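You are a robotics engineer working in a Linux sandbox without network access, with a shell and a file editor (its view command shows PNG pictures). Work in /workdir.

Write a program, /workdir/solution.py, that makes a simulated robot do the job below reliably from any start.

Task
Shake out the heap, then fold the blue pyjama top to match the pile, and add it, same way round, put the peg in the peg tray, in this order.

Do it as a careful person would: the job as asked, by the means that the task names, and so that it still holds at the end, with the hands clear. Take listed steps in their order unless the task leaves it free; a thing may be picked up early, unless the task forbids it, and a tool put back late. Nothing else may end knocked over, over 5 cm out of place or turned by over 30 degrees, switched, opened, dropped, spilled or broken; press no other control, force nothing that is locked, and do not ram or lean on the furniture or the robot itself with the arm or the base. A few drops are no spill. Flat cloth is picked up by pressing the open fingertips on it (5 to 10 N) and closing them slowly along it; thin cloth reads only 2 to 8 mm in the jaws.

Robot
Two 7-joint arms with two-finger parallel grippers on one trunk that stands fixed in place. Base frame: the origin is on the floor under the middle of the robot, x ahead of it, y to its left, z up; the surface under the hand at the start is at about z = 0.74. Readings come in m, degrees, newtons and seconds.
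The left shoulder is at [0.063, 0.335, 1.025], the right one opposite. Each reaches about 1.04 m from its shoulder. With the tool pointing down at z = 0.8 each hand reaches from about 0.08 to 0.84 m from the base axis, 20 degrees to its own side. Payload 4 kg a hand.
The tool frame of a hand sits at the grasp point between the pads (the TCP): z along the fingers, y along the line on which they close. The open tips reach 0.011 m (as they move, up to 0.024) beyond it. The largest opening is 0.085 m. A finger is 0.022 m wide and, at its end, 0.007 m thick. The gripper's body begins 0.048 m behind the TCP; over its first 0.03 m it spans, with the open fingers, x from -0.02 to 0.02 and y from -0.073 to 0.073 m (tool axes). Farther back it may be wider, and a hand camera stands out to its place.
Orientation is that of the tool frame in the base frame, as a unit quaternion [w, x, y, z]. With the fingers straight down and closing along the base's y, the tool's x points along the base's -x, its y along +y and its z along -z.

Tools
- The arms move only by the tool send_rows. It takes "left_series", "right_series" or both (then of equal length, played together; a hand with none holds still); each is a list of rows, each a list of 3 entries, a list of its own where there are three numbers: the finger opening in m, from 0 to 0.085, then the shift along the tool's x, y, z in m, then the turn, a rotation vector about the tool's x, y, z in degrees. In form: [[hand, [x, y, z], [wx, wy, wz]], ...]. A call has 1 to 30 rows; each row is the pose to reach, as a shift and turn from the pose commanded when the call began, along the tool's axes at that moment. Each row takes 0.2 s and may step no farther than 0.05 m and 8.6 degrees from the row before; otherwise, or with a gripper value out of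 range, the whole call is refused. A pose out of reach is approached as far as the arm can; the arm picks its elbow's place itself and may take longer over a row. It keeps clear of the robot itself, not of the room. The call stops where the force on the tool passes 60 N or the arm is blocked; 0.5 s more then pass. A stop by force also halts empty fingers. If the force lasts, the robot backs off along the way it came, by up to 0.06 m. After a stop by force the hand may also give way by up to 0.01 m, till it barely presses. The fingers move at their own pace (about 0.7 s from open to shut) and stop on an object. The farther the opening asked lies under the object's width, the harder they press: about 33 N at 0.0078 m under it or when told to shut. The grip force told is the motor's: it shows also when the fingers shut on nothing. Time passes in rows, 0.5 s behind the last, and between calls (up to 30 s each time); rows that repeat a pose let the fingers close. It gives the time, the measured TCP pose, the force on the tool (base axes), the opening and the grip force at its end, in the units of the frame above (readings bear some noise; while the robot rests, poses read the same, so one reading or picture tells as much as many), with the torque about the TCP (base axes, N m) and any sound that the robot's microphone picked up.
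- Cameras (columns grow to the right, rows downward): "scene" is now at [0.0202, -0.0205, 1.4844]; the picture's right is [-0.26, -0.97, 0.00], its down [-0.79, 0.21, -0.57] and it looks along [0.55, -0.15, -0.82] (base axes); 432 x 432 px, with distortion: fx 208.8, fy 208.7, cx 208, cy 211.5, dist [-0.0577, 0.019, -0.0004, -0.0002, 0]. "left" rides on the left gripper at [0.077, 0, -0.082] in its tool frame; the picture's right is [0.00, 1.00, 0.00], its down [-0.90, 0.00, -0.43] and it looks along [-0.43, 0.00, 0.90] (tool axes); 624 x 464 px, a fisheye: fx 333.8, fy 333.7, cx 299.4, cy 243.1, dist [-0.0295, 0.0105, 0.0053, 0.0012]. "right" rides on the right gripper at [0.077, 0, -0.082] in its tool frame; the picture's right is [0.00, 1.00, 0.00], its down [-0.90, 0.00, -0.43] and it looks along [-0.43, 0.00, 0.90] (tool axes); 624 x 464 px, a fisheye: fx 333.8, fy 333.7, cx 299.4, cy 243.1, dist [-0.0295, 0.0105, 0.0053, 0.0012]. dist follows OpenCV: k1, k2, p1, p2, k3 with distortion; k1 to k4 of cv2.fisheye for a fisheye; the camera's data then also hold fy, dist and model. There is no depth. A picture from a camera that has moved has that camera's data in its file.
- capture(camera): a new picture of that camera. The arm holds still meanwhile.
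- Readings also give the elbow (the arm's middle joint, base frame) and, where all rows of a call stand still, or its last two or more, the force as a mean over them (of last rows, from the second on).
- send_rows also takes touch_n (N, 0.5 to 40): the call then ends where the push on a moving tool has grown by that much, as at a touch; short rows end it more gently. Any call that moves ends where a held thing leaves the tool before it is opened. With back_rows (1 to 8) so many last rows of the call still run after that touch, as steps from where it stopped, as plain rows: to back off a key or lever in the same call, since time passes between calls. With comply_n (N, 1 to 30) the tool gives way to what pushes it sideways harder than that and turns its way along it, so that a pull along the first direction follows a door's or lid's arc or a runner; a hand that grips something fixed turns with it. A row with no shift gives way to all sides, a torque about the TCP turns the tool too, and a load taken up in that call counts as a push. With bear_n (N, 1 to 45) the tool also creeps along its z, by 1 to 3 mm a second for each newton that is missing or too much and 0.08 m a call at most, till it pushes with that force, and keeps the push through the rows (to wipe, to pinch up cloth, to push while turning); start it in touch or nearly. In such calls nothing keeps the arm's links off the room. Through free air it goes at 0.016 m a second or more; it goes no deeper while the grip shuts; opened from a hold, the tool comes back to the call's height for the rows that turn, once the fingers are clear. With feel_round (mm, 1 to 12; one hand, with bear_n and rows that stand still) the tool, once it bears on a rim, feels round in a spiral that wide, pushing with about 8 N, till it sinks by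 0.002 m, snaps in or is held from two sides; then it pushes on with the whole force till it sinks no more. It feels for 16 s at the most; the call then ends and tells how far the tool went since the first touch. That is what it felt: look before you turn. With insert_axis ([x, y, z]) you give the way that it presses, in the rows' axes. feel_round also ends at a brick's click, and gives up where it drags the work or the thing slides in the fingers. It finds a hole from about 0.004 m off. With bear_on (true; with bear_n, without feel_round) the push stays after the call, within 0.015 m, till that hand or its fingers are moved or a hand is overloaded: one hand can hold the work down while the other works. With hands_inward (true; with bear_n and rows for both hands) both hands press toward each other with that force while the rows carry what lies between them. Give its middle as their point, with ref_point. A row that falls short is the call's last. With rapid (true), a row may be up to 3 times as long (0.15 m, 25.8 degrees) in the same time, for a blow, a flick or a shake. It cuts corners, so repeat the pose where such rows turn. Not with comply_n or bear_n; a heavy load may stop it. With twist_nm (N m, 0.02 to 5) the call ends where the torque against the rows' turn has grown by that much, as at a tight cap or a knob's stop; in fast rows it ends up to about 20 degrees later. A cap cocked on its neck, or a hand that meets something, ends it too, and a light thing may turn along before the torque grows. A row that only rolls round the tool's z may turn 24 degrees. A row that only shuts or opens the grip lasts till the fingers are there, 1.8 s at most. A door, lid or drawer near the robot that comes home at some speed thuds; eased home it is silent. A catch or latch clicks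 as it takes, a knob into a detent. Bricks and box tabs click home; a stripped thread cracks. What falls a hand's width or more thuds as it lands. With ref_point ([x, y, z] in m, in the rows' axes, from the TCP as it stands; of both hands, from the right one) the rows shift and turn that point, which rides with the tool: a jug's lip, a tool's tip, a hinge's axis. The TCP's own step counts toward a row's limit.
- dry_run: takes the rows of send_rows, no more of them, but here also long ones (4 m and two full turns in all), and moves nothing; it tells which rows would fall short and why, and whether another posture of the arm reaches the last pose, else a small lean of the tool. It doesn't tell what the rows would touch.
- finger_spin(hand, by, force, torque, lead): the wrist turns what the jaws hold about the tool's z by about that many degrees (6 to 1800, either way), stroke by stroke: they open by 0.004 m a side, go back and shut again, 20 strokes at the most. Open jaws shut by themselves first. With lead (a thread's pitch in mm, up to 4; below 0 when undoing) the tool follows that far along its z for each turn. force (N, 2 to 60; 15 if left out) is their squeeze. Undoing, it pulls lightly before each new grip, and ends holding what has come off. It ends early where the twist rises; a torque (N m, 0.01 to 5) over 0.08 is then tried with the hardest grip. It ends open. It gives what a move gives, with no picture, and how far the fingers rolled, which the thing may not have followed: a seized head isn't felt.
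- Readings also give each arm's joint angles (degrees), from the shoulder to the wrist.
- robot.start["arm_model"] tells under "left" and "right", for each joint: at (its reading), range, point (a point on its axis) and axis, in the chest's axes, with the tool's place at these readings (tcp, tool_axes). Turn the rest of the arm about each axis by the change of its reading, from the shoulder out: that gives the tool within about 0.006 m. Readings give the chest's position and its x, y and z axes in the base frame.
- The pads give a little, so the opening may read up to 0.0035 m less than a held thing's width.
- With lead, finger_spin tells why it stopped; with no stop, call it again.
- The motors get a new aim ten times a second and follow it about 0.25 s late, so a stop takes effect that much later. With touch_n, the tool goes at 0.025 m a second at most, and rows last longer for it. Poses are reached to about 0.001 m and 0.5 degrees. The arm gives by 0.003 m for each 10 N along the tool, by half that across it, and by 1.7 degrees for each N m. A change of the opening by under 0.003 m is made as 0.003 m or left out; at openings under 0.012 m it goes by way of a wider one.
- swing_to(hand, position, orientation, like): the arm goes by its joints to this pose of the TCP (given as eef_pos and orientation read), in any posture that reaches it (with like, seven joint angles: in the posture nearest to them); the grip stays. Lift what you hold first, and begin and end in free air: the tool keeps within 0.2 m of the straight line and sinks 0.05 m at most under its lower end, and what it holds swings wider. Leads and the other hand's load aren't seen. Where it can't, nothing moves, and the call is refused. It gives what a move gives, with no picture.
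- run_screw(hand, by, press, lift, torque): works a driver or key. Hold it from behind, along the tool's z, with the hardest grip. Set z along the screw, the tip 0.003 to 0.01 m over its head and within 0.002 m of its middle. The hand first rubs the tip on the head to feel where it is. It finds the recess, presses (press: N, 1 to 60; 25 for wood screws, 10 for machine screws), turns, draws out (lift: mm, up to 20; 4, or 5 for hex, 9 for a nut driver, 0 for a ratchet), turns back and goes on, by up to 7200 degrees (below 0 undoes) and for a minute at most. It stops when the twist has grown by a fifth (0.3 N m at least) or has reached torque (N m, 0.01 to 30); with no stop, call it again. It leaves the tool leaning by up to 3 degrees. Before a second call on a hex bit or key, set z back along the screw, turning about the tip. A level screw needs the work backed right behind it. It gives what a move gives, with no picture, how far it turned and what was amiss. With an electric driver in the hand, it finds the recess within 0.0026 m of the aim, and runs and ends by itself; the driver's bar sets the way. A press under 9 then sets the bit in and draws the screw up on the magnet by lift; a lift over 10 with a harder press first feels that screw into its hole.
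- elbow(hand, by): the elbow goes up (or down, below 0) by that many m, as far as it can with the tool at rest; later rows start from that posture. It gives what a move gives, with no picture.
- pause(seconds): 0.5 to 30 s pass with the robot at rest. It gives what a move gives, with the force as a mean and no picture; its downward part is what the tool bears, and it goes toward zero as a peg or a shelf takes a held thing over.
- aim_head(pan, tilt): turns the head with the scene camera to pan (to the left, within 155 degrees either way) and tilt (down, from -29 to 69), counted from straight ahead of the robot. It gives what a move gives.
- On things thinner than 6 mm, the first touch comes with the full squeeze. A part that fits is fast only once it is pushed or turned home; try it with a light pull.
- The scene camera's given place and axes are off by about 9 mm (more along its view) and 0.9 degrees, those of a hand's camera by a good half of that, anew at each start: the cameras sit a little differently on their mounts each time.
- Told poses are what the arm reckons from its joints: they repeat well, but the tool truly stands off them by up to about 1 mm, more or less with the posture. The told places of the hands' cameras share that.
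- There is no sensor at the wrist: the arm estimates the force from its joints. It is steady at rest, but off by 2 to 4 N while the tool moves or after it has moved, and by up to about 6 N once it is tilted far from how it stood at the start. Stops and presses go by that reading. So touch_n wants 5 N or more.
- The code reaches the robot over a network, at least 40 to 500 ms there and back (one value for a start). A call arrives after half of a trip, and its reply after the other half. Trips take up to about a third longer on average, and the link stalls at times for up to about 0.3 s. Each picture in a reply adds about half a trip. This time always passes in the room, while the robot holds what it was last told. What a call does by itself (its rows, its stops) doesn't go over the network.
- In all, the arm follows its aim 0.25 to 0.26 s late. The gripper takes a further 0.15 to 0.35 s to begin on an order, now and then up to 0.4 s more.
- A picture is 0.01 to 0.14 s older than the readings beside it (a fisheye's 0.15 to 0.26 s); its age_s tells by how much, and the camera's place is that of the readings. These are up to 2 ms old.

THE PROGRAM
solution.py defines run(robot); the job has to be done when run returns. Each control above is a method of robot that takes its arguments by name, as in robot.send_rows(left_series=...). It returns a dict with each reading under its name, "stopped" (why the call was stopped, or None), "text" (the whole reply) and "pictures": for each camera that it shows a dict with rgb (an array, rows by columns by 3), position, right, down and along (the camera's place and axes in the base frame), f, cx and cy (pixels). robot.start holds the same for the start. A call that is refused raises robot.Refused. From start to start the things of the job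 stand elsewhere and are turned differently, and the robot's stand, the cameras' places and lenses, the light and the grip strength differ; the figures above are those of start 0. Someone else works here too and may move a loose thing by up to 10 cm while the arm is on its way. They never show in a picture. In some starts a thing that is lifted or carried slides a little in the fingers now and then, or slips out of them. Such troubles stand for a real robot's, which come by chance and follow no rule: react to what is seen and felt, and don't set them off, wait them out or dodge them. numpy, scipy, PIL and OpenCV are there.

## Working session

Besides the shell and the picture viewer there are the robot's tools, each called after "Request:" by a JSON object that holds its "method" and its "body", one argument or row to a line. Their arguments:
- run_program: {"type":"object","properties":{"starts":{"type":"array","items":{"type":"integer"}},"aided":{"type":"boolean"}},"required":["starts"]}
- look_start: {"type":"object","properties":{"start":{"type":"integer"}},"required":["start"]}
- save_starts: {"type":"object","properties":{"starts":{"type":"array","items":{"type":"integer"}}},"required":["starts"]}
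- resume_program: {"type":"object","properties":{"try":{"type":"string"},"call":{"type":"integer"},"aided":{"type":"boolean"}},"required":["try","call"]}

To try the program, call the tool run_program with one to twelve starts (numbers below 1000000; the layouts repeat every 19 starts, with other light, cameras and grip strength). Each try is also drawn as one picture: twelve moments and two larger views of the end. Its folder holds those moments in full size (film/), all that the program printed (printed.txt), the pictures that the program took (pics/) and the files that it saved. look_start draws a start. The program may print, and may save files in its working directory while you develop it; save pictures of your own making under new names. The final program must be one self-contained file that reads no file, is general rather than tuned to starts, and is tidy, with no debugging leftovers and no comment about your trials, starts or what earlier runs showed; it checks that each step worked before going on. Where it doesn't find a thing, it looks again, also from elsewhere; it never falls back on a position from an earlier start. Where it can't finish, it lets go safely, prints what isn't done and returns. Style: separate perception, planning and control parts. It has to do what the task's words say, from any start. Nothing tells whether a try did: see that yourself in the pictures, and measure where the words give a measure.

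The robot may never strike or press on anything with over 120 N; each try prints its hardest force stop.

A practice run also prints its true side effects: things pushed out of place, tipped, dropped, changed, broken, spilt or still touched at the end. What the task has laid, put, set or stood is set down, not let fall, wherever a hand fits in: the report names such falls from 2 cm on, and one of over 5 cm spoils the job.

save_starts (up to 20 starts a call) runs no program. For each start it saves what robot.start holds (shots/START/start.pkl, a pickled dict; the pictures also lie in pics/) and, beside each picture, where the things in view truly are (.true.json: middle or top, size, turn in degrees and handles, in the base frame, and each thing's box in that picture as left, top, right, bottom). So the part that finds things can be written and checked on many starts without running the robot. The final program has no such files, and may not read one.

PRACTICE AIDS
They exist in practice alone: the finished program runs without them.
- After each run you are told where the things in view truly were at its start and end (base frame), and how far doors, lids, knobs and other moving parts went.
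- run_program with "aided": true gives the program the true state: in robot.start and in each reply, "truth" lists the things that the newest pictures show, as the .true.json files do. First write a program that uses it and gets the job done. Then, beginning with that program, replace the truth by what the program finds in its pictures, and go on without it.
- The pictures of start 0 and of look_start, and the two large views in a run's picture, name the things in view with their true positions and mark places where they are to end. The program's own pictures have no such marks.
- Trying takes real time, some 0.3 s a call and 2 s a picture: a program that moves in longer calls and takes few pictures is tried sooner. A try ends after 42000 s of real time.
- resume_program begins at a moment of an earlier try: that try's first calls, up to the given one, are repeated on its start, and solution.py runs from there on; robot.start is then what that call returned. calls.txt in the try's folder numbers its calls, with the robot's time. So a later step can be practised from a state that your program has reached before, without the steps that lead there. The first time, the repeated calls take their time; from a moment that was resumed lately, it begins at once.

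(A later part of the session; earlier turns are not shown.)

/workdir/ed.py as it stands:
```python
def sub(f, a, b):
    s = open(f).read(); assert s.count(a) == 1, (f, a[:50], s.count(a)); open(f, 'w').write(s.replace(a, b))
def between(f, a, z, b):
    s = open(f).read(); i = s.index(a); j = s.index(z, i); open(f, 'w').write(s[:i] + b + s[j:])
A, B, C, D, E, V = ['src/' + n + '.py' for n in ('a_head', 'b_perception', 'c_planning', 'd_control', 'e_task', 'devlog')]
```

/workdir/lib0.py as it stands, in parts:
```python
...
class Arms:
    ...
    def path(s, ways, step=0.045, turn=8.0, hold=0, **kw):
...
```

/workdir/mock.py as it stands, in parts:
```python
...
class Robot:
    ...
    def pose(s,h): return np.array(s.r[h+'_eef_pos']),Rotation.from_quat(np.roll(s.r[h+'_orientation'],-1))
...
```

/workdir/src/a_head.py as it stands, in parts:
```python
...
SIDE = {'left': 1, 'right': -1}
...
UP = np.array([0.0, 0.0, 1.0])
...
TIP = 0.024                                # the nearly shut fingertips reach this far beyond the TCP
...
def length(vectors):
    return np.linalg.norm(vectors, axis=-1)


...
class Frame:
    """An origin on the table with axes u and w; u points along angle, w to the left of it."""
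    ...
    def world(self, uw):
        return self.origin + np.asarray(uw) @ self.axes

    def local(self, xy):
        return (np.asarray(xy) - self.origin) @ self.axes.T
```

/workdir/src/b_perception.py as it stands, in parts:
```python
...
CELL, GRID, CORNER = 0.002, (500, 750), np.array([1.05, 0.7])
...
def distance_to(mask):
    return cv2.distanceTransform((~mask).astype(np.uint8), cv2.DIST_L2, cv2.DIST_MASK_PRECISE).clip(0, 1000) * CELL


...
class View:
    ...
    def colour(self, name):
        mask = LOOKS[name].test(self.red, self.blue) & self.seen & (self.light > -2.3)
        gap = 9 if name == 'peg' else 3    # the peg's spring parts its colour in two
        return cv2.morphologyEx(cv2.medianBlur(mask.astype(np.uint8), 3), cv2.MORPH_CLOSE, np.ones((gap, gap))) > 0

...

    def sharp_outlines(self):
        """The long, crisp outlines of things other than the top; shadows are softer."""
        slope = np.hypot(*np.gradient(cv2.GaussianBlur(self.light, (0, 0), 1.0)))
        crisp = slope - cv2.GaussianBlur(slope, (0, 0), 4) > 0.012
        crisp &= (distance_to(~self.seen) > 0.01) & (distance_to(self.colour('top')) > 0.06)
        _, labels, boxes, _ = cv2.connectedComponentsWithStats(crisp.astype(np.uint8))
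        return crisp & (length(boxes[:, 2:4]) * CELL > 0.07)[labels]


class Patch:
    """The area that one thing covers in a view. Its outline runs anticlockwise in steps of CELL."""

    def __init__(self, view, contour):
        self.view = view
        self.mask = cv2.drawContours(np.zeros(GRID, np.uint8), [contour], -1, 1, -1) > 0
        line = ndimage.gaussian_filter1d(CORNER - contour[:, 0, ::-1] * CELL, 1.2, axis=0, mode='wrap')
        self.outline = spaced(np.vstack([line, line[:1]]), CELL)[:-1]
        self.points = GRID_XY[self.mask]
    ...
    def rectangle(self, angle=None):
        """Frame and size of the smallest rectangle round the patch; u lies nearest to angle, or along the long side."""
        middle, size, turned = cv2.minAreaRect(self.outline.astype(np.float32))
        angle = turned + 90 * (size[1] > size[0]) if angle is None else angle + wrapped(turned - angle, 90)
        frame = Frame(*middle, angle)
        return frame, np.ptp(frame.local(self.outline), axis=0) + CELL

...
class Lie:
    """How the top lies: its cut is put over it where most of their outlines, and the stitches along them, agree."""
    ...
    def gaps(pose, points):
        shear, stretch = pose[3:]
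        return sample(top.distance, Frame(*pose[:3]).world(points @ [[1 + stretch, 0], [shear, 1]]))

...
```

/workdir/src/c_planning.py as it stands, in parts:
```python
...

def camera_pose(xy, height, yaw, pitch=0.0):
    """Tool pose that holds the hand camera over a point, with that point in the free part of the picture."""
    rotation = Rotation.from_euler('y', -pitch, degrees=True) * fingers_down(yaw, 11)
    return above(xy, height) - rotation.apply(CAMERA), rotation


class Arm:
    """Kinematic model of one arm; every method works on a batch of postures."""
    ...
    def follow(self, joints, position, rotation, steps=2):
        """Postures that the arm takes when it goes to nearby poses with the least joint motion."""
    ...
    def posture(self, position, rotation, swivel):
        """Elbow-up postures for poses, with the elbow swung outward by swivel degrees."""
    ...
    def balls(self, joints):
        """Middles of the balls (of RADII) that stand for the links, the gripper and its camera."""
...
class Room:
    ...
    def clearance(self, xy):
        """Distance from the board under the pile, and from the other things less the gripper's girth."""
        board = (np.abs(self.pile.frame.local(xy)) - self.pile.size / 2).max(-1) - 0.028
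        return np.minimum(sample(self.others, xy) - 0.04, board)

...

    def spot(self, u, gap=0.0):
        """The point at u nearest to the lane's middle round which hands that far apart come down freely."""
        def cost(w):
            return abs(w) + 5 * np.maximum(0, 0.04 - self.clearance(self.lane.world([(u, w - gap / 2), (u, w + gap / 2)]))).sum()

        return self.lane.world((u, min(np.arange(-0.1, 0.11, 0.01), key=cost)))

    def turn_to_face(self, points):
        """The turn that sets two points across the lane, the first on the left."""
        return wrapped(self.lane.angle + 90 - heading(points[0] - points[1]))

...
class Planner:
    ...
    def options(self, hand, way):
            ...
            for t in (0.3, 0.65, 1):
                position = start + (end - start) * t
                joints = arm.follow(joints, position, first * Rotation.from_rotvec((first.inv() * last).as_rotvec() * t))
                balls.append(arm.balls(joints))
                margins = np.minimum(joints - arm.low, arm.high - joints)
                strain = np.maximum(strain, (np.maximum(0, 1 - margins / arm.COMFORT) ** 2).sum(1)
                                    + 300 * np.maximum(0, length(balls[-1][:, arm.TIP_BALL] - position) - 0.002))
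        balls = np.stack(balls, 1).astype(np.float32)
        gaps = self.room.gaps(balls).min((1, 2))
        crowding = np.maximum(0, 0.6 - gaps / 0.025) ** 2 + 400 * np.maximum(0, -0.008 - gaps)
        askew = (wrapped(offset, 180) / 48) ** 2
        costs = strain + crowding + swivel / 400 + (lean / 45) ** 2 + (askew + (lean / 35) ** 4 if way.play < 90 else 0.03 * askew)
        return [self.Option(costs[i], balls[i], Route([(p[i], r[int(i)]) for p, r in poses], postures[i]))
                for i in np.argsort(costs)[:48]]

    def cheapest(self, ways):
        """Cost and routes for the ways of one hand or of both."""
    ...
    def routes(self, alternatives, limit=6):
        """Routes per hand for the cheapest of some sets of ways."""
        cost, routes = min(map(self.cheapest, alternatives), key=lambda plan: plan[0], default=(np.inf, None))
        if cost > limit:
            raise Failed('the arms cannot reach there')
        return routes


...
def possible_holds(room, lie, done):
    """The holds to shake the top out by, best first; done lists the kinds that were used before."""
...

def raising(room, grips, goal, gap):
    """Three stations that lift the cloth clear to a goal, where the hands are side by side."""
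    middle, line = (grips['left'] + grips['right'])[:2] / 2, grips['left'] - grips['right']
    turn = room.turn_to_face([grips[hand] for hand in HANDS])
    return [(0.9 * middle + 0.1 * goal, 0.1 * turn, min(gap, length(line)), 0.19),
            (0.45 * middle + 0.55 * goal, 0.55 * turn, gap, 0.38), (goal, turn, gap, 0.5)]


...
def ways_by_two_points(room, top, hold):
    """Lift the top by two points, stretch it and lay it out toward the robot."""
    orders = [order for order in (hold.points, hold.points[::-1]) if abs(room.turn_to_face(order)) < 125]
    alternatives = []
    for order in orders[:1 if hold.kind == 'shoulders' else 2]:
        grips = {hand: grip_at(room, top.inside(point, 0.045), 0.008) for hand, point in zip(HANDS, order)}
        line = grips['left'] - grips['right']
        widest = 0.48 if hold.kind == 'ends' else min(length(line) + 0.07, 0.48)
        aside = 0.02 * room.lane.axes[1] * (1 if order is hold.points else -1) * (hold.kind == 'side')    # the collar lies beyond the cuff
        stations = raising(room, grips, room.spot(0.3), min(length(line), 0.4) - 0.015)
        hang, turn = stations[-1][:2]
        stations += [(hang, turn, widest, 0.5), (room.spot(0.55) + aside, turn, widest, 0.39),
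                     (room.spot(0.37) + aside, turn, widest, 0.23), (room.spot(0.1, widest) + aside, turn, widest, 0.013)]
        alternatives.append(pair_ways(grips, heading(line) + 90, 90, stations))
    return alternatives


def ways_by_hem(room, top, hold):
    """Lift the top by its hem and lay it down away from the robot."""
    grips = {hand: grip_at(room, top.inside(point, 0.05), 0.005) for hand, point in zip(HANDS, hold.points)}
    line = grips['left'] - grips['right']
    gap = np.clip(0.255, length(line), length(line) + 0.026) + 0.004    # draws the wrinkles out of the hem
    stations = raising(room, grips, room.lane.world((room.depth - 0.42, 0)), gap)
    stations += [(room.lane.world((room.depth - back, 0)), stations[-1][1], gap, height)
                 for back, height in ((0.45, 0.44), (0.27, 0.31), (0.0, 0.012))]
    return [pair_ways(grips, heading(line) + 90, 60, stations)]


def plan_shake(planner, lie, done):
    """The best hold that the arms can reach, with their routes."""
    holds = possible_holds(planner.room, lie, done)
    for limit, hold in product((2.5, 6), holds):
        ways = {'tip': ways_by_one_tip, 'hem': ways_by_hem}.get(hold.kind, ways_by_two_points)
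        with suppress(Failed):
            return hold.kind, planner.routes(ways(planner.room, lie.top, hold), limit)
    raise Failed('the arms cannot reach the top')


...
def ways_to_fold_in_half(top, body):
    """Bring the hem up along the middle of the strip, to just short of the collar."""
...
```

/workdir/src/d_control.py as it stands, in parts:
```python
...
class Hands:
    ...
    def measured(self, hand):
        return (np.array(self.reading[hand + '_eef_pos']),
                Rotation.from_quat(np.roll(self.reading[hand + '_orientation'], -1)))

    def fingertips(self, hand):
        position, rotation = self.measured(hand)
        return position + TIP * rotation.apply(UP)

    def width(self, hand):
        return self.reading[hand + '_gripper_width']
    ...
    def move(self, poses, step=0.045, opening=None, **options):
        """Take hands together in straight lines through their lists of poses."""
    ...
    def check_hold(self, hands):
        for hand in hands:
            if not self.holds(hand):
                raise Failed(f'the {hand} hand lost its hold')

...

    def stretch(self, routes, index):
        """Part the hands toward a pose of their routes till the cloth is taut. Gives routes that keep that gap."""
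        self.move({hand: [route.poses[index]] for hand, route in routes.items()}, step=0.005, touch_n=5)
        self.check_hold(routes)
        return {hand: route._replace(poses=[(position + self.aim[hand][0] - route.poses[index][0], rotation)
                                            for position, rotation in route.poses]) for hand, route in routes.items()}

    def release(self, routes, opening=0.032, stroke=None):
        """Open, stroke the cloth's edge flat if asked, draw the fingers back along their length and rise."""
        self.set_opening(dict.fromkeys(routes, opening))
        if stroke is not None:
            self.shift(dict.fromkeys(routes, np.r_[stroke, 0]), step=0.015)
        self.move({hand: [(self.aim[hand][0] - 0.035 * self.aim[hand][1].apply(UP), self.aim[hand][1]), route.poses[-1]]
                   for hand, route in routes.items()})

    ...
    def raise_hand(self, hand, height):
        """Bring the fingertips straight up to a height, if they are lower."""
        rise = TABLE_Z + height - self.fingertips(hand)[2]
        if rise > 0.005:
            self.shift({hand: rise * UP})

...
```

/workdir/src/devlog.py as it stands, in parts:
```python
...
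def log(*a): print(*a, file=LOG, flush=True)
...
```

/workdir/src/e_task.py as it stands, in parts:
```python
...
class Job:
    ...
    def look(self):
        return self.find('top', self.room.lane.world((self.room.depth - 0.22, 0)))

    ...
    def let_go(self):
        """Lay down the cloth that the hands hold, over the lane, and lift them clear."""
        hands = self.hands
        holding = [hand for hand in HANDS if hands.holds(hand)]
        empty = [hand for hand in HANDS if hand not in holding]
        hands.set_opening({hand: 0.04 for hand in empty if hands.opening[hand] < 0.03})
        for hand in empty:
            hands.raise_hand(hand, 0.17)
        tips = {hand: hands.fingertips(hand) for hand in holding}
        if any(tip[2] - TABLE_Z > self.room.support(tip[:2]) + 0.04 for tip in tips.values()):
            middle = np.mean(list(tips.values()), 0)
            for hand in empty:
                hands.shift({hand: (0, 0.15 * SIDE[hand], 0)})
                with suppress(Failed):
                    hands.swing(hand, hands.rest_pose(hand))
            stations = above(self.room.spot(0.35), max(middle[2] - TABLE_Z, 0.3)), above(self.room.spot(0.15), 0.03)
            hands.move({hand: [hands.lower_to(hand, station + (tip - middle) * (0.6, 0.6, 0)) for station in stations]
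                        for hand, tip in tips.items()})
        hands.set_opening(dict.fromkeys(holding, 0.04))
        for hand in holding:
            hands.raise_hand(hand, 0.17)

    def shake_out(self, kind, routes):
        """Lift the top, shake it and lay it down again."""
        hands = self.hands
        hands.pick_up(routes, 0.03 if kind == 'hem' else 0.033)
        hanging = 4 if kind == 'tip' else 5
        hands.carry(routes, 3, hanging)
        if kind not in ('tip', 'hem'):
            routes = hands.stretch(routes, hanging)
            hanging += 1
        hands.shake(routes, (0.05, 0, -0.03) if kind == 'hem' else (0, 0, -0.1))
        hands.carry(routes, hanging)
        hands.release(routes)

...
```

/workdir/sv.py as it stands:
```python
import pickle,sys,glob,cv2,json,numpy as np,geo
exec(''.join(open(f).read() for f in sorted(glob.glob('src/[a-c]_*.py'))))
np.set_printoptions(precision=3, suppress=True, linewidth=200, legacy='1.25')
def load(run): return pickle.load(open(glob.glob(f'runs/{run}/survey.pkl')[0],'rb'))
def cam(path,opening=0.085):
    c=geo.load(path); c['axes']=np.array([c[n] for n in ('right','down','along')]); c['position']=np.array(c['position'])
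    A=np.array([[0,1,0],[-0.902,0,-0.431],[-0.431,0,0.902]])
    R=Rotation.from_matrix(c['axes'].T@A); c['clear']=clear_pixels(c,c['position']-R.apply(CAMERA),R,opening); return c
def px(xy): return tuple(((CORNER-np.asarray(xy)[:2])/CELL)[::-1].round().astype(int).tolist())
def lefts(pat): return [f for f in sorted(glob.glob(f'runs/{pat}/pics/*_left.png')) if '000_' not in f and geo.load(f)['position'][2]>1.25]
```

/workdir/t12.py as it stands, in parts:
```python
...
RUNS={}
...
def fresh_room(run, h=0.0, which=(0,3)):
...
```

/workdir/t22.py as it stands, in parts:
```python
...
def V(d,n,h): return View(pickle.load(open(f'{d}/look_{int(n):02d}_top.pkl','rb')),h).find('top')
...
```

View /workdir/view/a.png

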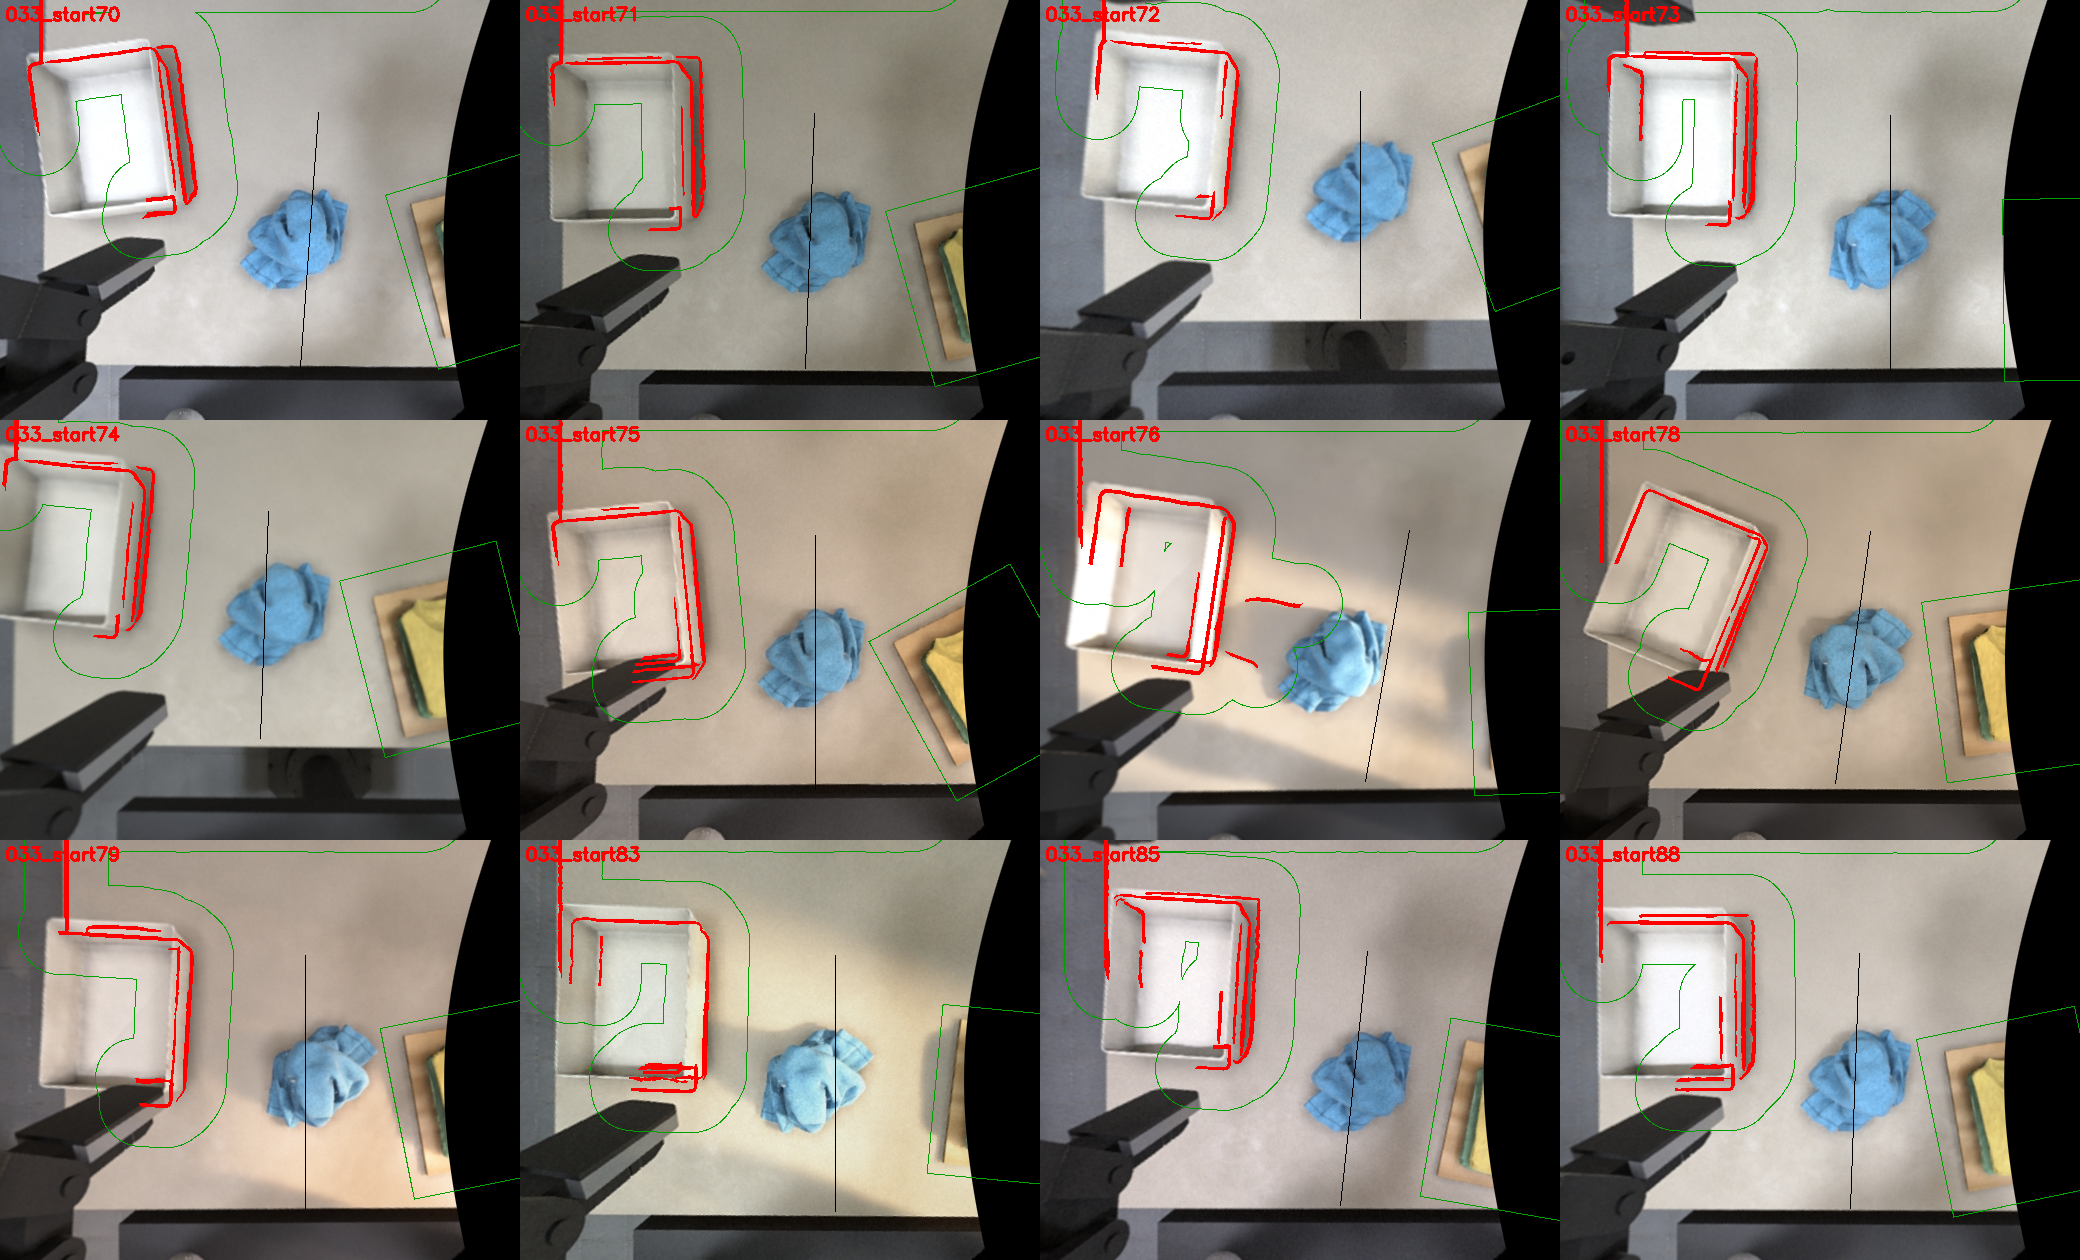

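```bash
cd /workdir && python3 - <<'E'
from ed import *
between(B, "    def sharp_outlines(self):", "class Patch:", '''    def sharp_outlines(self):
        """The long, crisp outlines of things other than the top; shadows are softer, but for short ones that start at it."""
        slope = np.hypot(*np.gradient(cv2.GaussianBlur(self.light, (0, 0), 1.0)))
        from_top = distance_to(self.colour('top'))
        crisp = (slope - cv2.GaussianBlur(slope, (0, 0), 4) > 0.012) & (distance_to(~self.seen) > 0.01) & (from_top > 0.06)
        count, labels, boxes, _ = cv2.connectedComponentsWithStats(crisp.astype(np.uint8))
        least = np.where(ndimage.minimum(from_top, labels, np.arange(count)) < 0.085, 0.2, 0.07)
        return crisp & (length(boxes[:, 2:4]) * CELL > least)[labels]


''')
between(C, "    def spot(self, u, gap=0.0):", "    def turn_to_face", '''    def spot(self, u):
        return self.lane.world((u, 0))

    def landing(self, u, widest):
        """Middle and gap for two hands that glide down the lane to u, as far apart as they freely can."""
        def cost(choice):
            w, gap = choice
            approach = self.lane.world(list(product(u + np.linspace(0, 0.1, 5), (w - gap / 2, w + gap / 2))))
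            return abs(w) - 0.7 * gap + 5 * max(0, 0.02 - self.clearance(approach).min())

        w, gap = min(product(np.arange(-0.08, 0.085, 0.005), widest * np.linspace(1, 0.7, 16)), key=cost)
        return self.lane.world((u, w)), gap

''')
sub(C, """        hang, turn = stations[-1][:2]
        stations += [(hang, turn, widest, 0.5), (room.spot(0.55) + aside, turn, widest, 0.39),
                     (room.spot(0.37) + aside, turn, widest, 0.23), (room.spot(0.1, widest) + aside, turn, widest, 0.013)]
""", """        hang, turn = stations[-1][:2]
        end, gap = room.landing(0.1, widest)
        stations += [(hang, turn, widest, 0.5), (room.spot(0.55) + aside, turn, widest, 0.39),
                     (room.spot(0.37) + aside, turn, widest, 0.23), (end, turn, gap, 0.013)]
""")
sub(C, """        gaps = self.room.gaps(balls).min((1, 2))
""", """        gaps = np.min([self.room.gaps(balls[:, 1:] - np.diff(balls, axis=1) * back) for back in (0, 0.25, 0.5, 0.75)], (0, 2, 3))
""")
between(D, "    def stretch(self, routes, index):", "    def release(", '''    def stretch(self, routes, index):
        """Part the hands toward a pose of their routes till the cloth is taut. Gives the gap between them."""
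        self.move({hand: [route.poses[index]] for hand, route in routes.items()}, step=0.005, touch_n=5)
        self.check_hold(routes)
        return length(fingertips(self.aim['left']) - fingertips(self.aim['right']))

''')
sub(D, """    def fingertips(self, hand):
        position, rotation = self.measured(hand)
        return position + TIP * rotation.apply(UP)

""", "")
sub(D, "self.fingertips(hand)[2]", "fingertips(self.measured(hand))[2]")
sub(E, "hands.fingertips(hand) for", "fingertips(hands.measured(hand)) for")
sub(E, "routes = hands.stretch(routes, hanging)", "routes = narrowed(routes, hands.stretch(routes, hanging))")
sub(C, "def camera_pose(", '''def fingertips(pose):
    return pose[0] + TIP * pose[1].apply(UP)


def camera_pose(''')
sub(C, "def raising(", '''def narrowed(routes, gap):
    """The routes of both hands, drawn together wherever they are farther apart than a gap."""
    lines = [fingertips(left) - fingertips(right) for left, right in zip(routes['left'].poses, routes['right'].poses)]
    return {hand: route._replace(poses=[(position - SIDE[hand] * line * max(0, 1 - gap / length(line)) / 2, rotation)
                                        for (position, rotation), line in zip(route.poses, lines)]) for hand, route in routes.items()}


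def raising(''')
s=open(C).read().replace("room.lane.world((room.depth - 0.42, 0))","room.spot(room.depth - 0.42)").replace("room.lane.world((room.depth - back, 0))","room.spot(room.depth - back)"); open(C,'w').write(s)
sub(E, "self.room.lane.world((self.room.depth - 0.22, 0))", "self.room.spot(self.room.depth - 0.22)")
E
cat t22.py; cat > /tmp/q.py <<'E'
import sys; sys.path.insert(0,'/workdir')
from sv import *
import t12
for L,run in sorted(t12.RUNS.items()):
    pl=t12.fresh_room(run); r=pl.room
    print(L,run,'lane %.2f %d'%(r.lane.origin[1],r.lane.angle),[(round(r.lane.local(m)[1],3),round(g,3)) for m,g in (r.landing(0.1,w) for w in (0.48,0.4,0.33))], 'mid clear %.3f'%r.clearance([r.spot(u) for u in np.arange(0.05,0.6,0.05)]).min())
E
python3 /tmp/q.py
```

```text
"""breakdown of the hem fold's plan"""
from sv import *
import re,os,t6
def V(d,n,h): return View(pickle.load(open(f'{d}/look_{int(n):02d}_top.pkl','rb')),h).find('top')
def detail(pl,ways):
    c,r=pl.cheapest(ways); B=[]; out=['%.2f'%c]
    for h in r:
        arm=pl.arms[h]; q=r[h].posture[None]; Q=[];b=[];err=0
        P=r[h].poses
        for (s,f),(e,l) in zip(P,P[1:]):
            for t in (0.3,0.65,1):
                pos=s+(e-s)*t; q=arm.follow(q,pos[None],Rotation.concatenate([f*Rotation.from_rotvec((f.inv()*l).as_rotvec()*t)])); Q.append(q[0]); b.append(arm.balls(q)[0]); err=max(err,length(b[-1][14]-pos))
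        Q=np.array(Q); m=np.minimum(Q-arm.low,arm.high-Q); s=np.maximum(0,1-m/arm.COMFORT)**2; i=s.sum(1).argmax()
        out.append('%s leg %d q %s strain %.2f err %.3f'%(h[0],i//3,Q[i].round().astype(int).tolist(),s[i].sum(),err)); B.append(np.array(b))
    g=length(B[0][:,:,None]-B[1][:,None])-Arm.RADII[:,None]-Arm.RADII; k=np.unravel_index(g.argmin(),g.shape)
    return ' | '.join(out+['gap %.3f leg %d balls %d %d'%(g.min(),k[0]//3,k[1],k[2])]).replace(', ',' ')
if __name__=='__main__':
 for a in sys.argv[1:]:
  for d in sorted(glob.glob('runs/'+a+'*')):
    for part in open(d+'/log.txt').read().split('=== fold')[1:]:
        segs=re.split(r'LOOK (\d+) top',part)
        if len(segs)<9 or '=== add_to' not in segs[6]: continue
        s=V(d,segs[3],0.004); pl=t6.room_of(os.path.basename(d))
        fr,size=s.rectangle(180); body=Frame(*fr.world((-size[0]/2,0)),fr.angle)
        t=detail(pl,ways_to_fold_in_half(s,body)[0])
        if float(t[:4])>1.35: print(os.path.basename(d)[1:].replace('_start',' ')+':'+segs[5],fr.origin,t)
 a=pl.arms['left']; print(a.low,a.high)
0 033_start76 lane 0.06 0 [(0.0, 0.48), (0.0, 0.4), (0.0, 0.33)] mid clear 0.208
1 028_start58 lane 0.06 0 [(0.005, 0.413), (0.0, 0.4), (0.0, 0.33)] mid clear 0.180
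2 033_start78 lane 0.15 -8 [(0.0, 0.374), (0.0, 0.376), (0.0, 0.33)] mid clear 0.138
3 033_start79 lane 0.09 0 [(-0.005, 0.394), (0.0, 0.392), (0.0, 0.33)] mid clear 0.169
4 028_start61 lane -0.00 -2 [(0.05, 0.47), (0.015, 0.4), (0.0, 0.33)] mid clear 0.142
5 028_start62 lane 0.22 -4 [(0.0, 0.461), (0.0, 0.4), (0.0, 0.33)] mid clear 0.147
6 028_start63 lane 0.11 -10 [(0.035, 0.48), (0.0, 0.4), (0.0, 0.33)] mid clear 0.172
7 033_start83 lane 0.07 0 [(0.015, 0.442), (0.0, 0.4), (0.0, 0.33)] mid clear 0.208
9 033_start85 lane 0.10 -6 [(0.015, 0.394), (0.015, 0.392), (0.0, 0.33)] mid clear 0.170
11 028_start68 lane 0.21 -10 [(0.0, 0.365), (0.0, 0.368), (0.0, 0.33)] mid clear 0.161
12 033_start88 lane 0.12 -2 [(0.01, 0.365), (0.005, 0.36), (0.0, 0.33)] mid clear 0.143
13 033_start70 lane 0.10 -4 [(0.015, 0.48), (0.0, 0.4), (0.0, 0.33)] mid clear 0.160
14 033_start71 lane 0.13 -2 [(0.035, 0.48), (0.0, 0.4), (0.0, 0.33)] mid clear 0.163
15 033_start72 lane 0.06 0 [(-0.005, 0.432), (0.0, 0.4), (0.0, 0.33)] mid clear 0.158
16 033_start73 lane 0.04 0 [(0.0, 0.48), (0.0, 0.4), (0.0, 0.33)] mid clear 0.205
17 033_start74 lane 0.18 -2 [(0.0, 0.394), (0.0, 0.4), (0.0, 0.33)] mid clear 0.159
18 033_start75 lane 0.11 0 [(0.0, 0.365), (0.0, 0.368), (0.0, 0.33)] mid clear 0.132
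```

```bash
cd /workdir && cat > t28.py <<'E'
"""costs of the first hold at every shake of some runs"""
from sv import *
import re,os,t6,t12
from t22 import V
def detail(pl,ways):
    c,r=pl.cheapest(ways); B=[]; out=['%.2f'%c]
    for h in r:
        arm=pl.arms[h]; q=r[h].posture[None]; Q=[];b=[];err=[]
        P=r[h].poses
        for (s,f),(e,l) in zip(P,P[1:]):
            for t in (0.3,0.65,1):
                pos=s+(e-s)*t; q=arm.follow(q,pos[None],Rotation.concatenate([f*Rotation.from_rotvec((f.inv()*l).as_rotvec()*t)])); Q.append(q[0]); b.append(arm.balls(q)[0]); err.append(length(b[-1][14]-pos))
        Q=np.array(Q); m=np.minimum(Q-arm.low,arm.high-Q); s=np.maximum(0,1-m/arm.COMFORT)**2; i=s.sum(1).argmax(); b=np.array(b)
        g=np.min([pl.room.gaps(b[1:]-np.diff(b,axis=0)*k) for k in (0,.25,.5,.75)],0); k=np.unravel_index(g.argmin(),g.shape)
        out.append('%s leg %d q %s strain %.2f err %.3f@%d room %.3f leg %d ball %d'%(h[0],i//3,Q[i].round().astype(int).tolist(),s[i].sum(),max(err),np.argmax(err)//3,g.min(),(k[0]+1)//3,k[1])); B.append(b)
    if len(B)==2:
        g=length(B[0][:,:,None]-B[1][:,None])-Arm.RADII[:,None]-Arm.RADII; k=np.unravel_index(g.argmin(),g.shape); out+=['gap %.3f leg %d balls %d %d'%(g.min(),k[0]//3,k[1],k[2])]
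    return '\n      '.join(out).replace(', ',' ')
if __name__=='__main__':
 n=0
 for a in sys.argv[1:]:
  for d in sorted(glob.glob('runs/'+a+'*')):
    pl=t12.fresh_room(d[5:]); done=[]
    for look,kind in re.findall(r'LOOK (\d+) top[^=]*?=== (tip|ends|side|shoulders|hem) ',open(d+'/log.txt').read().split('ROOM')[1]):
        top=V(d,look,0.004); hold=possible_holds(pl.room,Lie(top),done)[0]; done.append(kind); n+=1
        ws={'tip': ways_by_one_tip, 'hem': ways_by_hem}.get(hold.kind, ways_by_two_points)(pl.room,top,hold)
        cs=[pl.cheapest(w)[0] for w in ws]
        if not ws: print(d[5:],look,hold.kind,'NO WAYS turn %.0f'%pl.room.turn_to_face(hold.points),'did',kind)
        elif min(cs)>2.5: print(d[5:],look,hold.kind,'did',kind,np.array(hold.points).round(2).tolist(),detail(pl,ws[np.argmin(cs)]))
 print(n)
E
time python3 t28.py 033 028
```

```text
033_start71 8 hem did shoulders [[0.53, 0.35], [0.26, 0.23]] 4.12
      l leg 3 q [-49 -10 -49 71 -8 116 -121] strain 0.80 err 0.003@5 room -0.008 leg 0 ball 14
      r leg 3 q [46 7 -5 60 -7 104 35] strain 0.00 err 0.001@6 room 0.059 leg 0 ball 13
      gap 0.035 leg 0 balls 0 8
033_start74 8 hem did shoulders [[0.68, 0.4], [0.39, 0.38]] 4.20
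      l leg 3 q [-39 -1 -41 67 -1 114 29] strain 0.62 err 0.001@6 room 0.001 leg 1 ball 13
      r leg 0 q [67 75 4 27 3 69 -33] strain 0.08 err 0.001@6 room 0.039 leg 0 ball 15
      gap 0.021 leg 0 balls 1 8
033_start75 8 hem did shoulders [[0.57, 0.34], [0.26, 0.3]] 4.65
      l leg 3 q [-42 -10 -45 71 -8 116 24] strain 0.81 err 0.001@6 room -0.005 leg 1 ball 13
      r leg 3 q [-4 10 -48 63 -16 104 72] strain 0.01 err 0.001@6 room 0.056 leg 6 ball 12
      gap 0.041 leg 0 balls 0 8
033_start85 6 hem did side [[0.59, 0.29], [0.53, 0.04]] 5.66
      l leg 3 q [13 -2 -11 68 0 114 -109] strain 0.63 err 0.001@6 room -0.015 leg 0 ball 14
      r leg 3 q [41 3 -7 64 -7 103 -146] strain 0.00 err 0.001@6 room 0.059 leg 0 ball 13
      gap 0.041 leg 0 balls 8 8
033_start88 8 shoulders did tip [[0.28, 0.35], [0.5, 0.33]] 4.24
      l leg 4 q [1 17 -18 48 6 108 -73] strain 0.11 err 0.001@7 room 0.032 leg 7 ball 15
      r leg 0 q [43 51 -12 69 -17 31 44] strain 0.00 err 0.001@7 room -0.013 leg 0 ball 14
      gap 0.076 leg 2 balls 13 12
033_start88 11 hem did tip [[0.55, 0.31], [0.26, 0.26]] 4.37
      l leg 3 q [-42 -8 -47 70 -7 115 24] strain 0.75 err 0.001@6 room -0.006 leg 1 ball 14
      r leg 3 q [38 10 -11 56 -10 110 66] strain 0.23 err 0.001@6 room 0.059 leg 0 ball 13
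      gap 0.046 leg 0 balls 1 8
028_start52 6 hem did side [[0.57, 0.35], [0.58, 0.04]] 5.76
      l leg 3 q [3 -7 -11 72 -2 115 -105] strain 0.70 err 0.001@6 room -0.015 leg 1 ball 14
      r leg 3 q [43 6 -6 61 -8 104 39] strain 0.01 err 0.001@6 room 0.059 leg 0 ball 12
      gap 0.070 leg 0 balls 8 16
028_start55 8 hem did shoulders [[0.32, 0.36], [0.6, 0.42]] 3.56
      l leg 3 q [3 -3 -1 69 0 114 86] strain 0.64 err 0.001@6 room 0.034 leg 6 ball 11
      r leg 4 q [71 20 22 53 -8 108 -112] strain 0.12 err 0.001@6 room 0.006 leg 0 ball 12
      gap 0.021 leg 0 balls 16 9
028_start62 8 hem did shoulders [[0.32, 0.38], [0.61, 0.42]] 3.29
      l leg 3 q [-3 -7 2 72 0 115 98] strain 0.68 err 0.001@6 room 0.051 leg 6 ball 11
      r leg 4 q [107 30 51 51 5 107 -129] strain 0.10 err 0.001@6 room 0.019 leg 0 ball 15
      gap 0.025 leg 1 balls 16 9
028_start69 18 hem did shoulders [[0.28, 0.31], [0.54, 0.33]] 8.63
      l leg 3 q [20 -6 0 71 0 114 71] strain 0.67 err 0.001@6 room 0.027 leg 6 ball 11
      r leg 3 q [116 23 61 57 17 110 -83] strain 0.26 err 0.001@6 room -0.015 leg 0 ball 14
      gap 0.041 leg 2 balls 15 12
193
real	4m57.121s
user	4m53.423s
sys	0m4.611s
```

```bash
cd /workdir && python3 - <<'E'
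from ed import *
sub(C, """    for limit, hold in product((2.5, 6), holds):
""", """    for limit, hold in [*product((2.5, 4.5), (hold for hold in holds if hold.kind != 'tip')), *product((2.5, 6), holds)]:
""")
E
cat t11.py; for d in runs/033*; do grep -B8 'FAILED: the .* hand lost' $d/log.txt | grep -v "plan\|route\|swing" | sed -E 's/q\[[^]]*\]//g' | cut -c1-260 | sed "s/^/${d:14} /"; done
```

```text
"""pinch widths and outcomes"""
import re,glob,sys,os
for a in sys.argv[1:]:
  for d in sorted(glob.glob('runs/'+a+'*')):
    if not os.path.exists(d+'/log.txt'): continue
    print('---',d); kind=None; out=[]; cur=None; tilts={}
    for l in open(d+'/log.txt'):
        m=re.match(r'=== (\w+)',l)
        if m: kind=m.group(1); cur=None
        m=re.match(r'   route (\w+) .* tilts \[\d+, (\d+)',l)
        if m: tilts[m.group(1)[0]]=m.group(2)
        m=re.match(r'#(\d+) rows\d+ ?(\w*) ',l)
        w=re.findall(r' w([\d.]+) ',l)
        if m and 'bear_n' in l:
            cur=[f'#{m.group(1)} {kind} {tilts}']; out.append(cur); tilts={}
        if m and cur is not None and len(cur)<4: cur.append('/'.join('%.1f'%(1000*float(x)) if float(x)<0.02 else '-' for x in w))
        if 'left the tool' in l and out: out[-1].append('LOST@'+re.match(r'#(\d+)',l).group(1)+' '+re.search(r'row \d+ \(\w+',l).group(0))
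    for c in out:
        if '-a' in sys.argv or 'LOST' in ' '.join(c) or re.search(r'(^|/)0\.0',c[1]): print('  ',' '.join(c))
71 #92 rows1 2s t=312.1 | L p[0.507,0.258,1.231] f[2.1,-1.7,-1.2] w0.0328  | R p[0.437,-0.46,1.146] f[-0.4,-3.3,-2.2] w0.0324 
71 #95 rows6 4s t=329.1 | L p[0.622,0.028,0.773] f[1.0,1.3,-1.0] w0.0328  | R p[0.395,-0.046,0.772] f[0.0,-2.9,-2.3] w0.0324 
71 #96 rows6 bear_n 135s t=336.9 | L p[0.623,0.029,0.766] f[-1.7,1.6,6.9] w0.0052  | R p[0.395,-0.044,0.766] f[-0.4,-0.8,7.1] w0.0068 
71 #97 rows5 42s t=339.3 | L p[0.609,0.051,0.95] f[1.3,0.2,-1.7] w0.0044  | R p[0.404,-0.043,0.952] f[-2.1,-2.2,-0.5] w0.0036 
71 #98 rows11 55s t=342.1 | L p[0.495,0.232,1.264] f[2.1,-1.1,-1.3] w0.0044  | R p[0.482,0.004,1.264] f[-0.7,-3.8,-1.6] w0.0032 
71 #99 rows9 touch_n 36s t=344.2 | L p[0.495,0.256,1.264] f[-0.4,1.1,-1.7] w0.0000  | R p[0.481,-0.02,1.263] f[-0.2,-1.5,0.0] w0.0032  | stopped in row 7 (right hand): the force on the tool changed by as much as was asked; the commanded pose now lies on the row's
71 FAILED: the left hand lost its hold
72 #76 rows1 3s t=265.5 | L p[0.561,0.14,1.23] f[0.1,1.6,-1.6] w0.0329  | R p[0.436,-0.46,1.146] f[-0.4,-0.9,0.7] w0.0317 
72 #79 rows6 10s t=280.8 | L p[0.71,-0.053,0.774] f[0.9,2.0,1.3] w0.0329  | R p[0.42,-0.127,0.772] f[0.1,-1.5,2.0] w0.0317 
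72 #80 rows6 bear_n 324s t=297.6 | L p[0.714,-0.054,0.768] f[0.0,2.0,6.5] w0.0029  | R p[0.42,-0.126,0.769] f[-0.1,1.0,7.1] w0.0048 
72 #81 rows5 35s t=299.4 | L p[0.698,-0.02,0.952] f[0.3,1.1,0.1] w0.0029  | R p[0.435,-0.128,0.954] f[-0.7,-0.4,-0.8] w0.0043 
72 #82 rows12 56s t=302.9 | L p[0.585,0.202,1.266] f[-0.4,-0.2,-0.2] w0.0029  | R p[0.584,-0.089,1.263] f[-1.5,-0.6,0.9] w0.0043 
72 #83 rows9 touch_n 37s t=305.3 | L p[0.585,0.239,1.265] f[2.0,-0.8,-1.6] w0.0029  | R p[0.583,-0.125,1.263] f[-0.1,-0.4,0.9] w0.0000  | stopped in row 8 (right hand): the held thing left the tool; the commanded pose is now the measured one | STOPPED
72 FAILED: the right hand lost its hold
78 #58 rows1 2s t=191.6 | L p[0.436,0.283,1.23] f[-0.6,-0.3,0.1] w0.0331  | R p[0.437,-0.46,1.146] f[-1.5,-1.4,-2.0] w0.0324 
78 #61 rows6 8s t=208.6 | L p[0.433,0.334,0.774] f[-0.1,-1.0,0.8] w0.0331  | R p[0.55,0.114,0.772] f[-1.0,-2.0,-0.8] w0.0324 
78 #62 rows6 bear_n 166s t=216.7 | L p[0.433,0.337,0.768] f[-0.3,0.2,9.0] w0.0011  | R p[0.55,0.115,0.765] f[-1.5,0.1,6.7] w0.0050 
78 #63 rows5 32s t=218.3 | L p[0.443,0.329,0.953] f[-0.7,0.2,1.5] w0.0011  | R p[0.538,0.104,0.95] f[-1.4,-1.1,-0.8] w0.0032 
78 #64 rows9 37s t=221.1 | L p[0.511,0.23,1.264] f[-1.6,-1.4,0.3] w0.0007  | R p[0.479,-0.017,1.266] f[-1.2,0.3,-0.3] w0.0032 
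78 FAILED: the left hand lost its hold
78 --
78 #119 rows1 2s t=401.9 | L p[0.523,0.19,1.231] f[-0.7,0.3,1.5] w0.0328  | R p[0.436,-0.459,1.146] f[-1.6,0.5,-0.6] w0.0331  | stops so far: 1,the hardest at 82 N
78 #122 rows6 7s t=417.9 | L p[0.28,0.117,0.772] f[-0.8,0.3,1.4] w0.0328  | R p[0.614,0.013,0.774] f[-1.5,-0.7,-0.9] w0.0331  | stops so far: 1,the hardest at 82 N
78 #123 rows6 bear_n 161s t=425.7 | L p[0.28,0.117,0.768] f[1.1,-0.4,6.2] w0.0047  | R p[0.617,0.013,0.769] f[-2.5,-0.9,6.2] w0.0083  | stops so far: 1,the hardest at 82 N
78 #124 rows5 21s t=427.2 | L p[0.293,0.132,0.879] f[-1.2,-0.1,0.9] w0.0043  | R p[0.608,0.003,0.878] f[-1.9,-1.1,-0.4] w0.0000  | stops so far: 1,the hardest at 82 N | stopped in row 4 (right hand): the held thing left the tool; the commanded pose is now the mea
78 FAILED: the right hand lost its hold
79 #40 rows1 3s t=135.2 | L p[0.513,0.17,1.23] f[0.5,-0.4,-0.2] w0.0328  | R p[0.436,-0.46,1.147] f[0.3,3.1,-0.1] w0.0328 
79 #43 rows6 9s t=155.9 | L p[0.68,0.072,0.773] f[-0.5,0.9,0.0] w0.0328  | R p[0.283,0.096,0.772] f[-0.6,0.4,0.4] w0.0328 
79 #44 rows6 bear_n 190s t=164.9 | L p[0.68,0.069,0.767] f[-0.5,1.5,6.6] w0.0036  | R p[0.284,0.096,0.768] f[0.4,1.4,7.1] w0.0088 
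79 #45 rows5 39s t=166.9 | L p[0.67,0.105,0.953] f[1.4,1.3,-0.9] w0.0032  | R p[0.293,0.065,0.954] f[-1.0,3.6,0.6] w0.0084 
79 #46 rows12 63s t=170.1 | L p[0.486,0.283,1.262] f[-1.3,0.4,-0.1] w0.0032  | R p[0.486,-0.103,1.263] f[-0.6,2.4,-0.5] w0.0076 
79 #47 rows11 touch_n 65s t=172.8 | L p[0.486,0.315,1.265] f[-0.1,0.5,-0.6] w0.0032  | R p[0.487,-0.136,1.263] f[0.0,2.5,0.2] w0.0008  | stopped in row 9 (right hand): the force on the tool changed by as much as was asked; the commanded pose now lies on the row's
79 FAILED: the right hand lost its hold
79 --
79 #99 rows1 3s t=344.0 | L p[0.513,0.17,1.231] f[-0.5,-0.5,-0.8] w0.0296  | R p[0.436,-0.46,1.146] f[-0.8,1.5,0.6] w0.0316 
79 #102 rows6 30s t=358.4 | L p[0.278,0.284,0.785] f[-1.6,0.5,-0.6] w0.0296  | R p[0.516,0.215,0.771] f[-0.4,2.5,-0.1] w0.0296  | left hand out of reach,approached as far as the arm can: row 6 (row 6: joint 4 at its end (1 is at the shoulder); short by 0.015 m an
79 #103 rows6 bear_n 185s t=370.7 | L p[0.28,0.283,0.773] f[0.0,-0.5,0.1] w0.0072  | R p[0.517,0.218,0.767] f[-1.8,0.3,8.2] w0.0064  | left hand out of reach,approached as far as the arm can: row 5 (row 5: joint 4 at its end (1 is at the shoulder); short by 0.0 m
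79 #104 rows5 26s t=372.5 | L p[0.272,0.282,0.956] f[-0.7,-0.1,0.6] w0.0000  | R p[0.496,0.18,0.949] f[-1.3,3.9,-1.4] w0.0024 
79 FAILED: the left hand lost its hold
88 #42 rows1 3s t=127.1 | L p[0.516,0.19,1.23] f[-0.1,0.1,0.3] w0.0333  | R p[0.436,-0.46,1.146] f[-0.7,1.4,-1.2] w0.0329 
88 #45 rows6 8s t=140.9 | L p[0.619,0.182,0.774] f[2.6,0.5,1.5] w0.0333  | R p[0.278,0.102,0.772] f[1.1,1.2,2.8] w0.0329 
88 #46 rows6 bear_n 167s t=149.5 | L p[0.619,0.18,0.768] f[1.2,0.7,6.0] w0.0028  | R p[0.278,0.103,0.769] f[0.1,1.0,6.9] w0.0080 
88 #47 rows5 32s t=151.2 | L p[0.609,0.199,0.955] f[1.5,0.7,-0.2] w0.0028  | R p[0.295,0.079,0.953] f[0.4,0.2,0.3] w0.0077 
88 #48 rows11 50s t=154.2 | L p[0.494,0.279,1.265] f[-0.1,0.5,-0.2] w0.0028  | R p[0.481,-0.062,1.264] f[-0.7,3.0,-2.1] w0.0073 
88 #49 rows15 touch_n 55s t=157.4 | L p[0.496,0.338,1.264] f[0.3,-0.7,-0.3] w0.0028  | R p[0.479,-0.119,1.264] f[-0.3,1.4,0.0] w0.0000  | stopped in row 13 (right hand): the held thing left the tool; the commanded pose is now the measured one | STOPPED
88 FAILED: the right hand lost its hold
```

```bash
cd /workdir && python3 - <<'E'
from ed import *
sub(D, "step=0.005, touch_n=5)", "step=0.003, touch_n=5)")
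E
cat > /tmp/q.py <<'E'
import sys; sys.path.insert(0,'/workdir')
from t28 import *
for d,n in (('033_start72',16),('033_start74',12)):
    s=V('runs/'+d,n,0.004); pl=t12.fresh_room(d)
    fr,size=s.rectangle(180); body=Frame(*fr.world((-size[0]/2,0)),fr.angle)
    w=ways_to_fold_in_half(s,body)[0]
    print(d,size,[np.round(x.points[0],3) for x in w.values()],detail(pl,w))
E
python3 /tmp/q.py; grep -h ROOM runs/02[5-8]*/log.txt runs/033*/log.txt | cut -c1-16 | sort | uniq -c; python3 big2.py 033_start72:14 033_start72:16 033_start74:12 033_start85:8 033_start85:10 033_start85:11:0.015
```

```text
033_start72 [0.44  0.173] [array([0.78 , 0.106, 0.747]), array([0.776, 0.003, 0.747])] 6.23
      l leg 0 q [6 78 -6 23 -18 76 -95] strain 0.30 err 0.001@0 room 0.028 leg 0 ball 16
      r leg 0 q [10 87 -11 8 -25 81 -95] strain 3.40 err 0.003@0 room 0.030 leg 0 ball 15
      gap 0.077 leg 3 balls 14 14
033_start74 [0.439 0.167] [array([0.78 , 0.214, 0.747]), array([0.766, 0.104, 0.747])] 6.21
      l leg 0 q [3 78 -2 19 -10 83 90] strain 0.86 err 0.001@0 room 0.061 leg 0 ball 13
      r leg 0 q [18 87 -11 8 -23 73 -106] strain 3.27 err 0.003@0 room 0.030 leg 0 ball 15
      gap 0.062 leg 4 balls 15 11
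      2 ROOM edge 0.188 
      2 ROOM edge 0.189 
      9 ROOM edge 0.190 
     10 ROOM edge 0.191 
      3 ROOM edge 0.192 
      1 ROOM edge 0.237 
      1 ROOM edge 0.238 
      1 ROOM edge 0.239 
      2 ROOM edge 0.240 
      3 ROOM edge 0.241 
      1 ROOM edge 0.288 
      1 ROOM edge 0.290 
      1 ROOM edge 0.291 
      1 ROOM edge 0.293 
```

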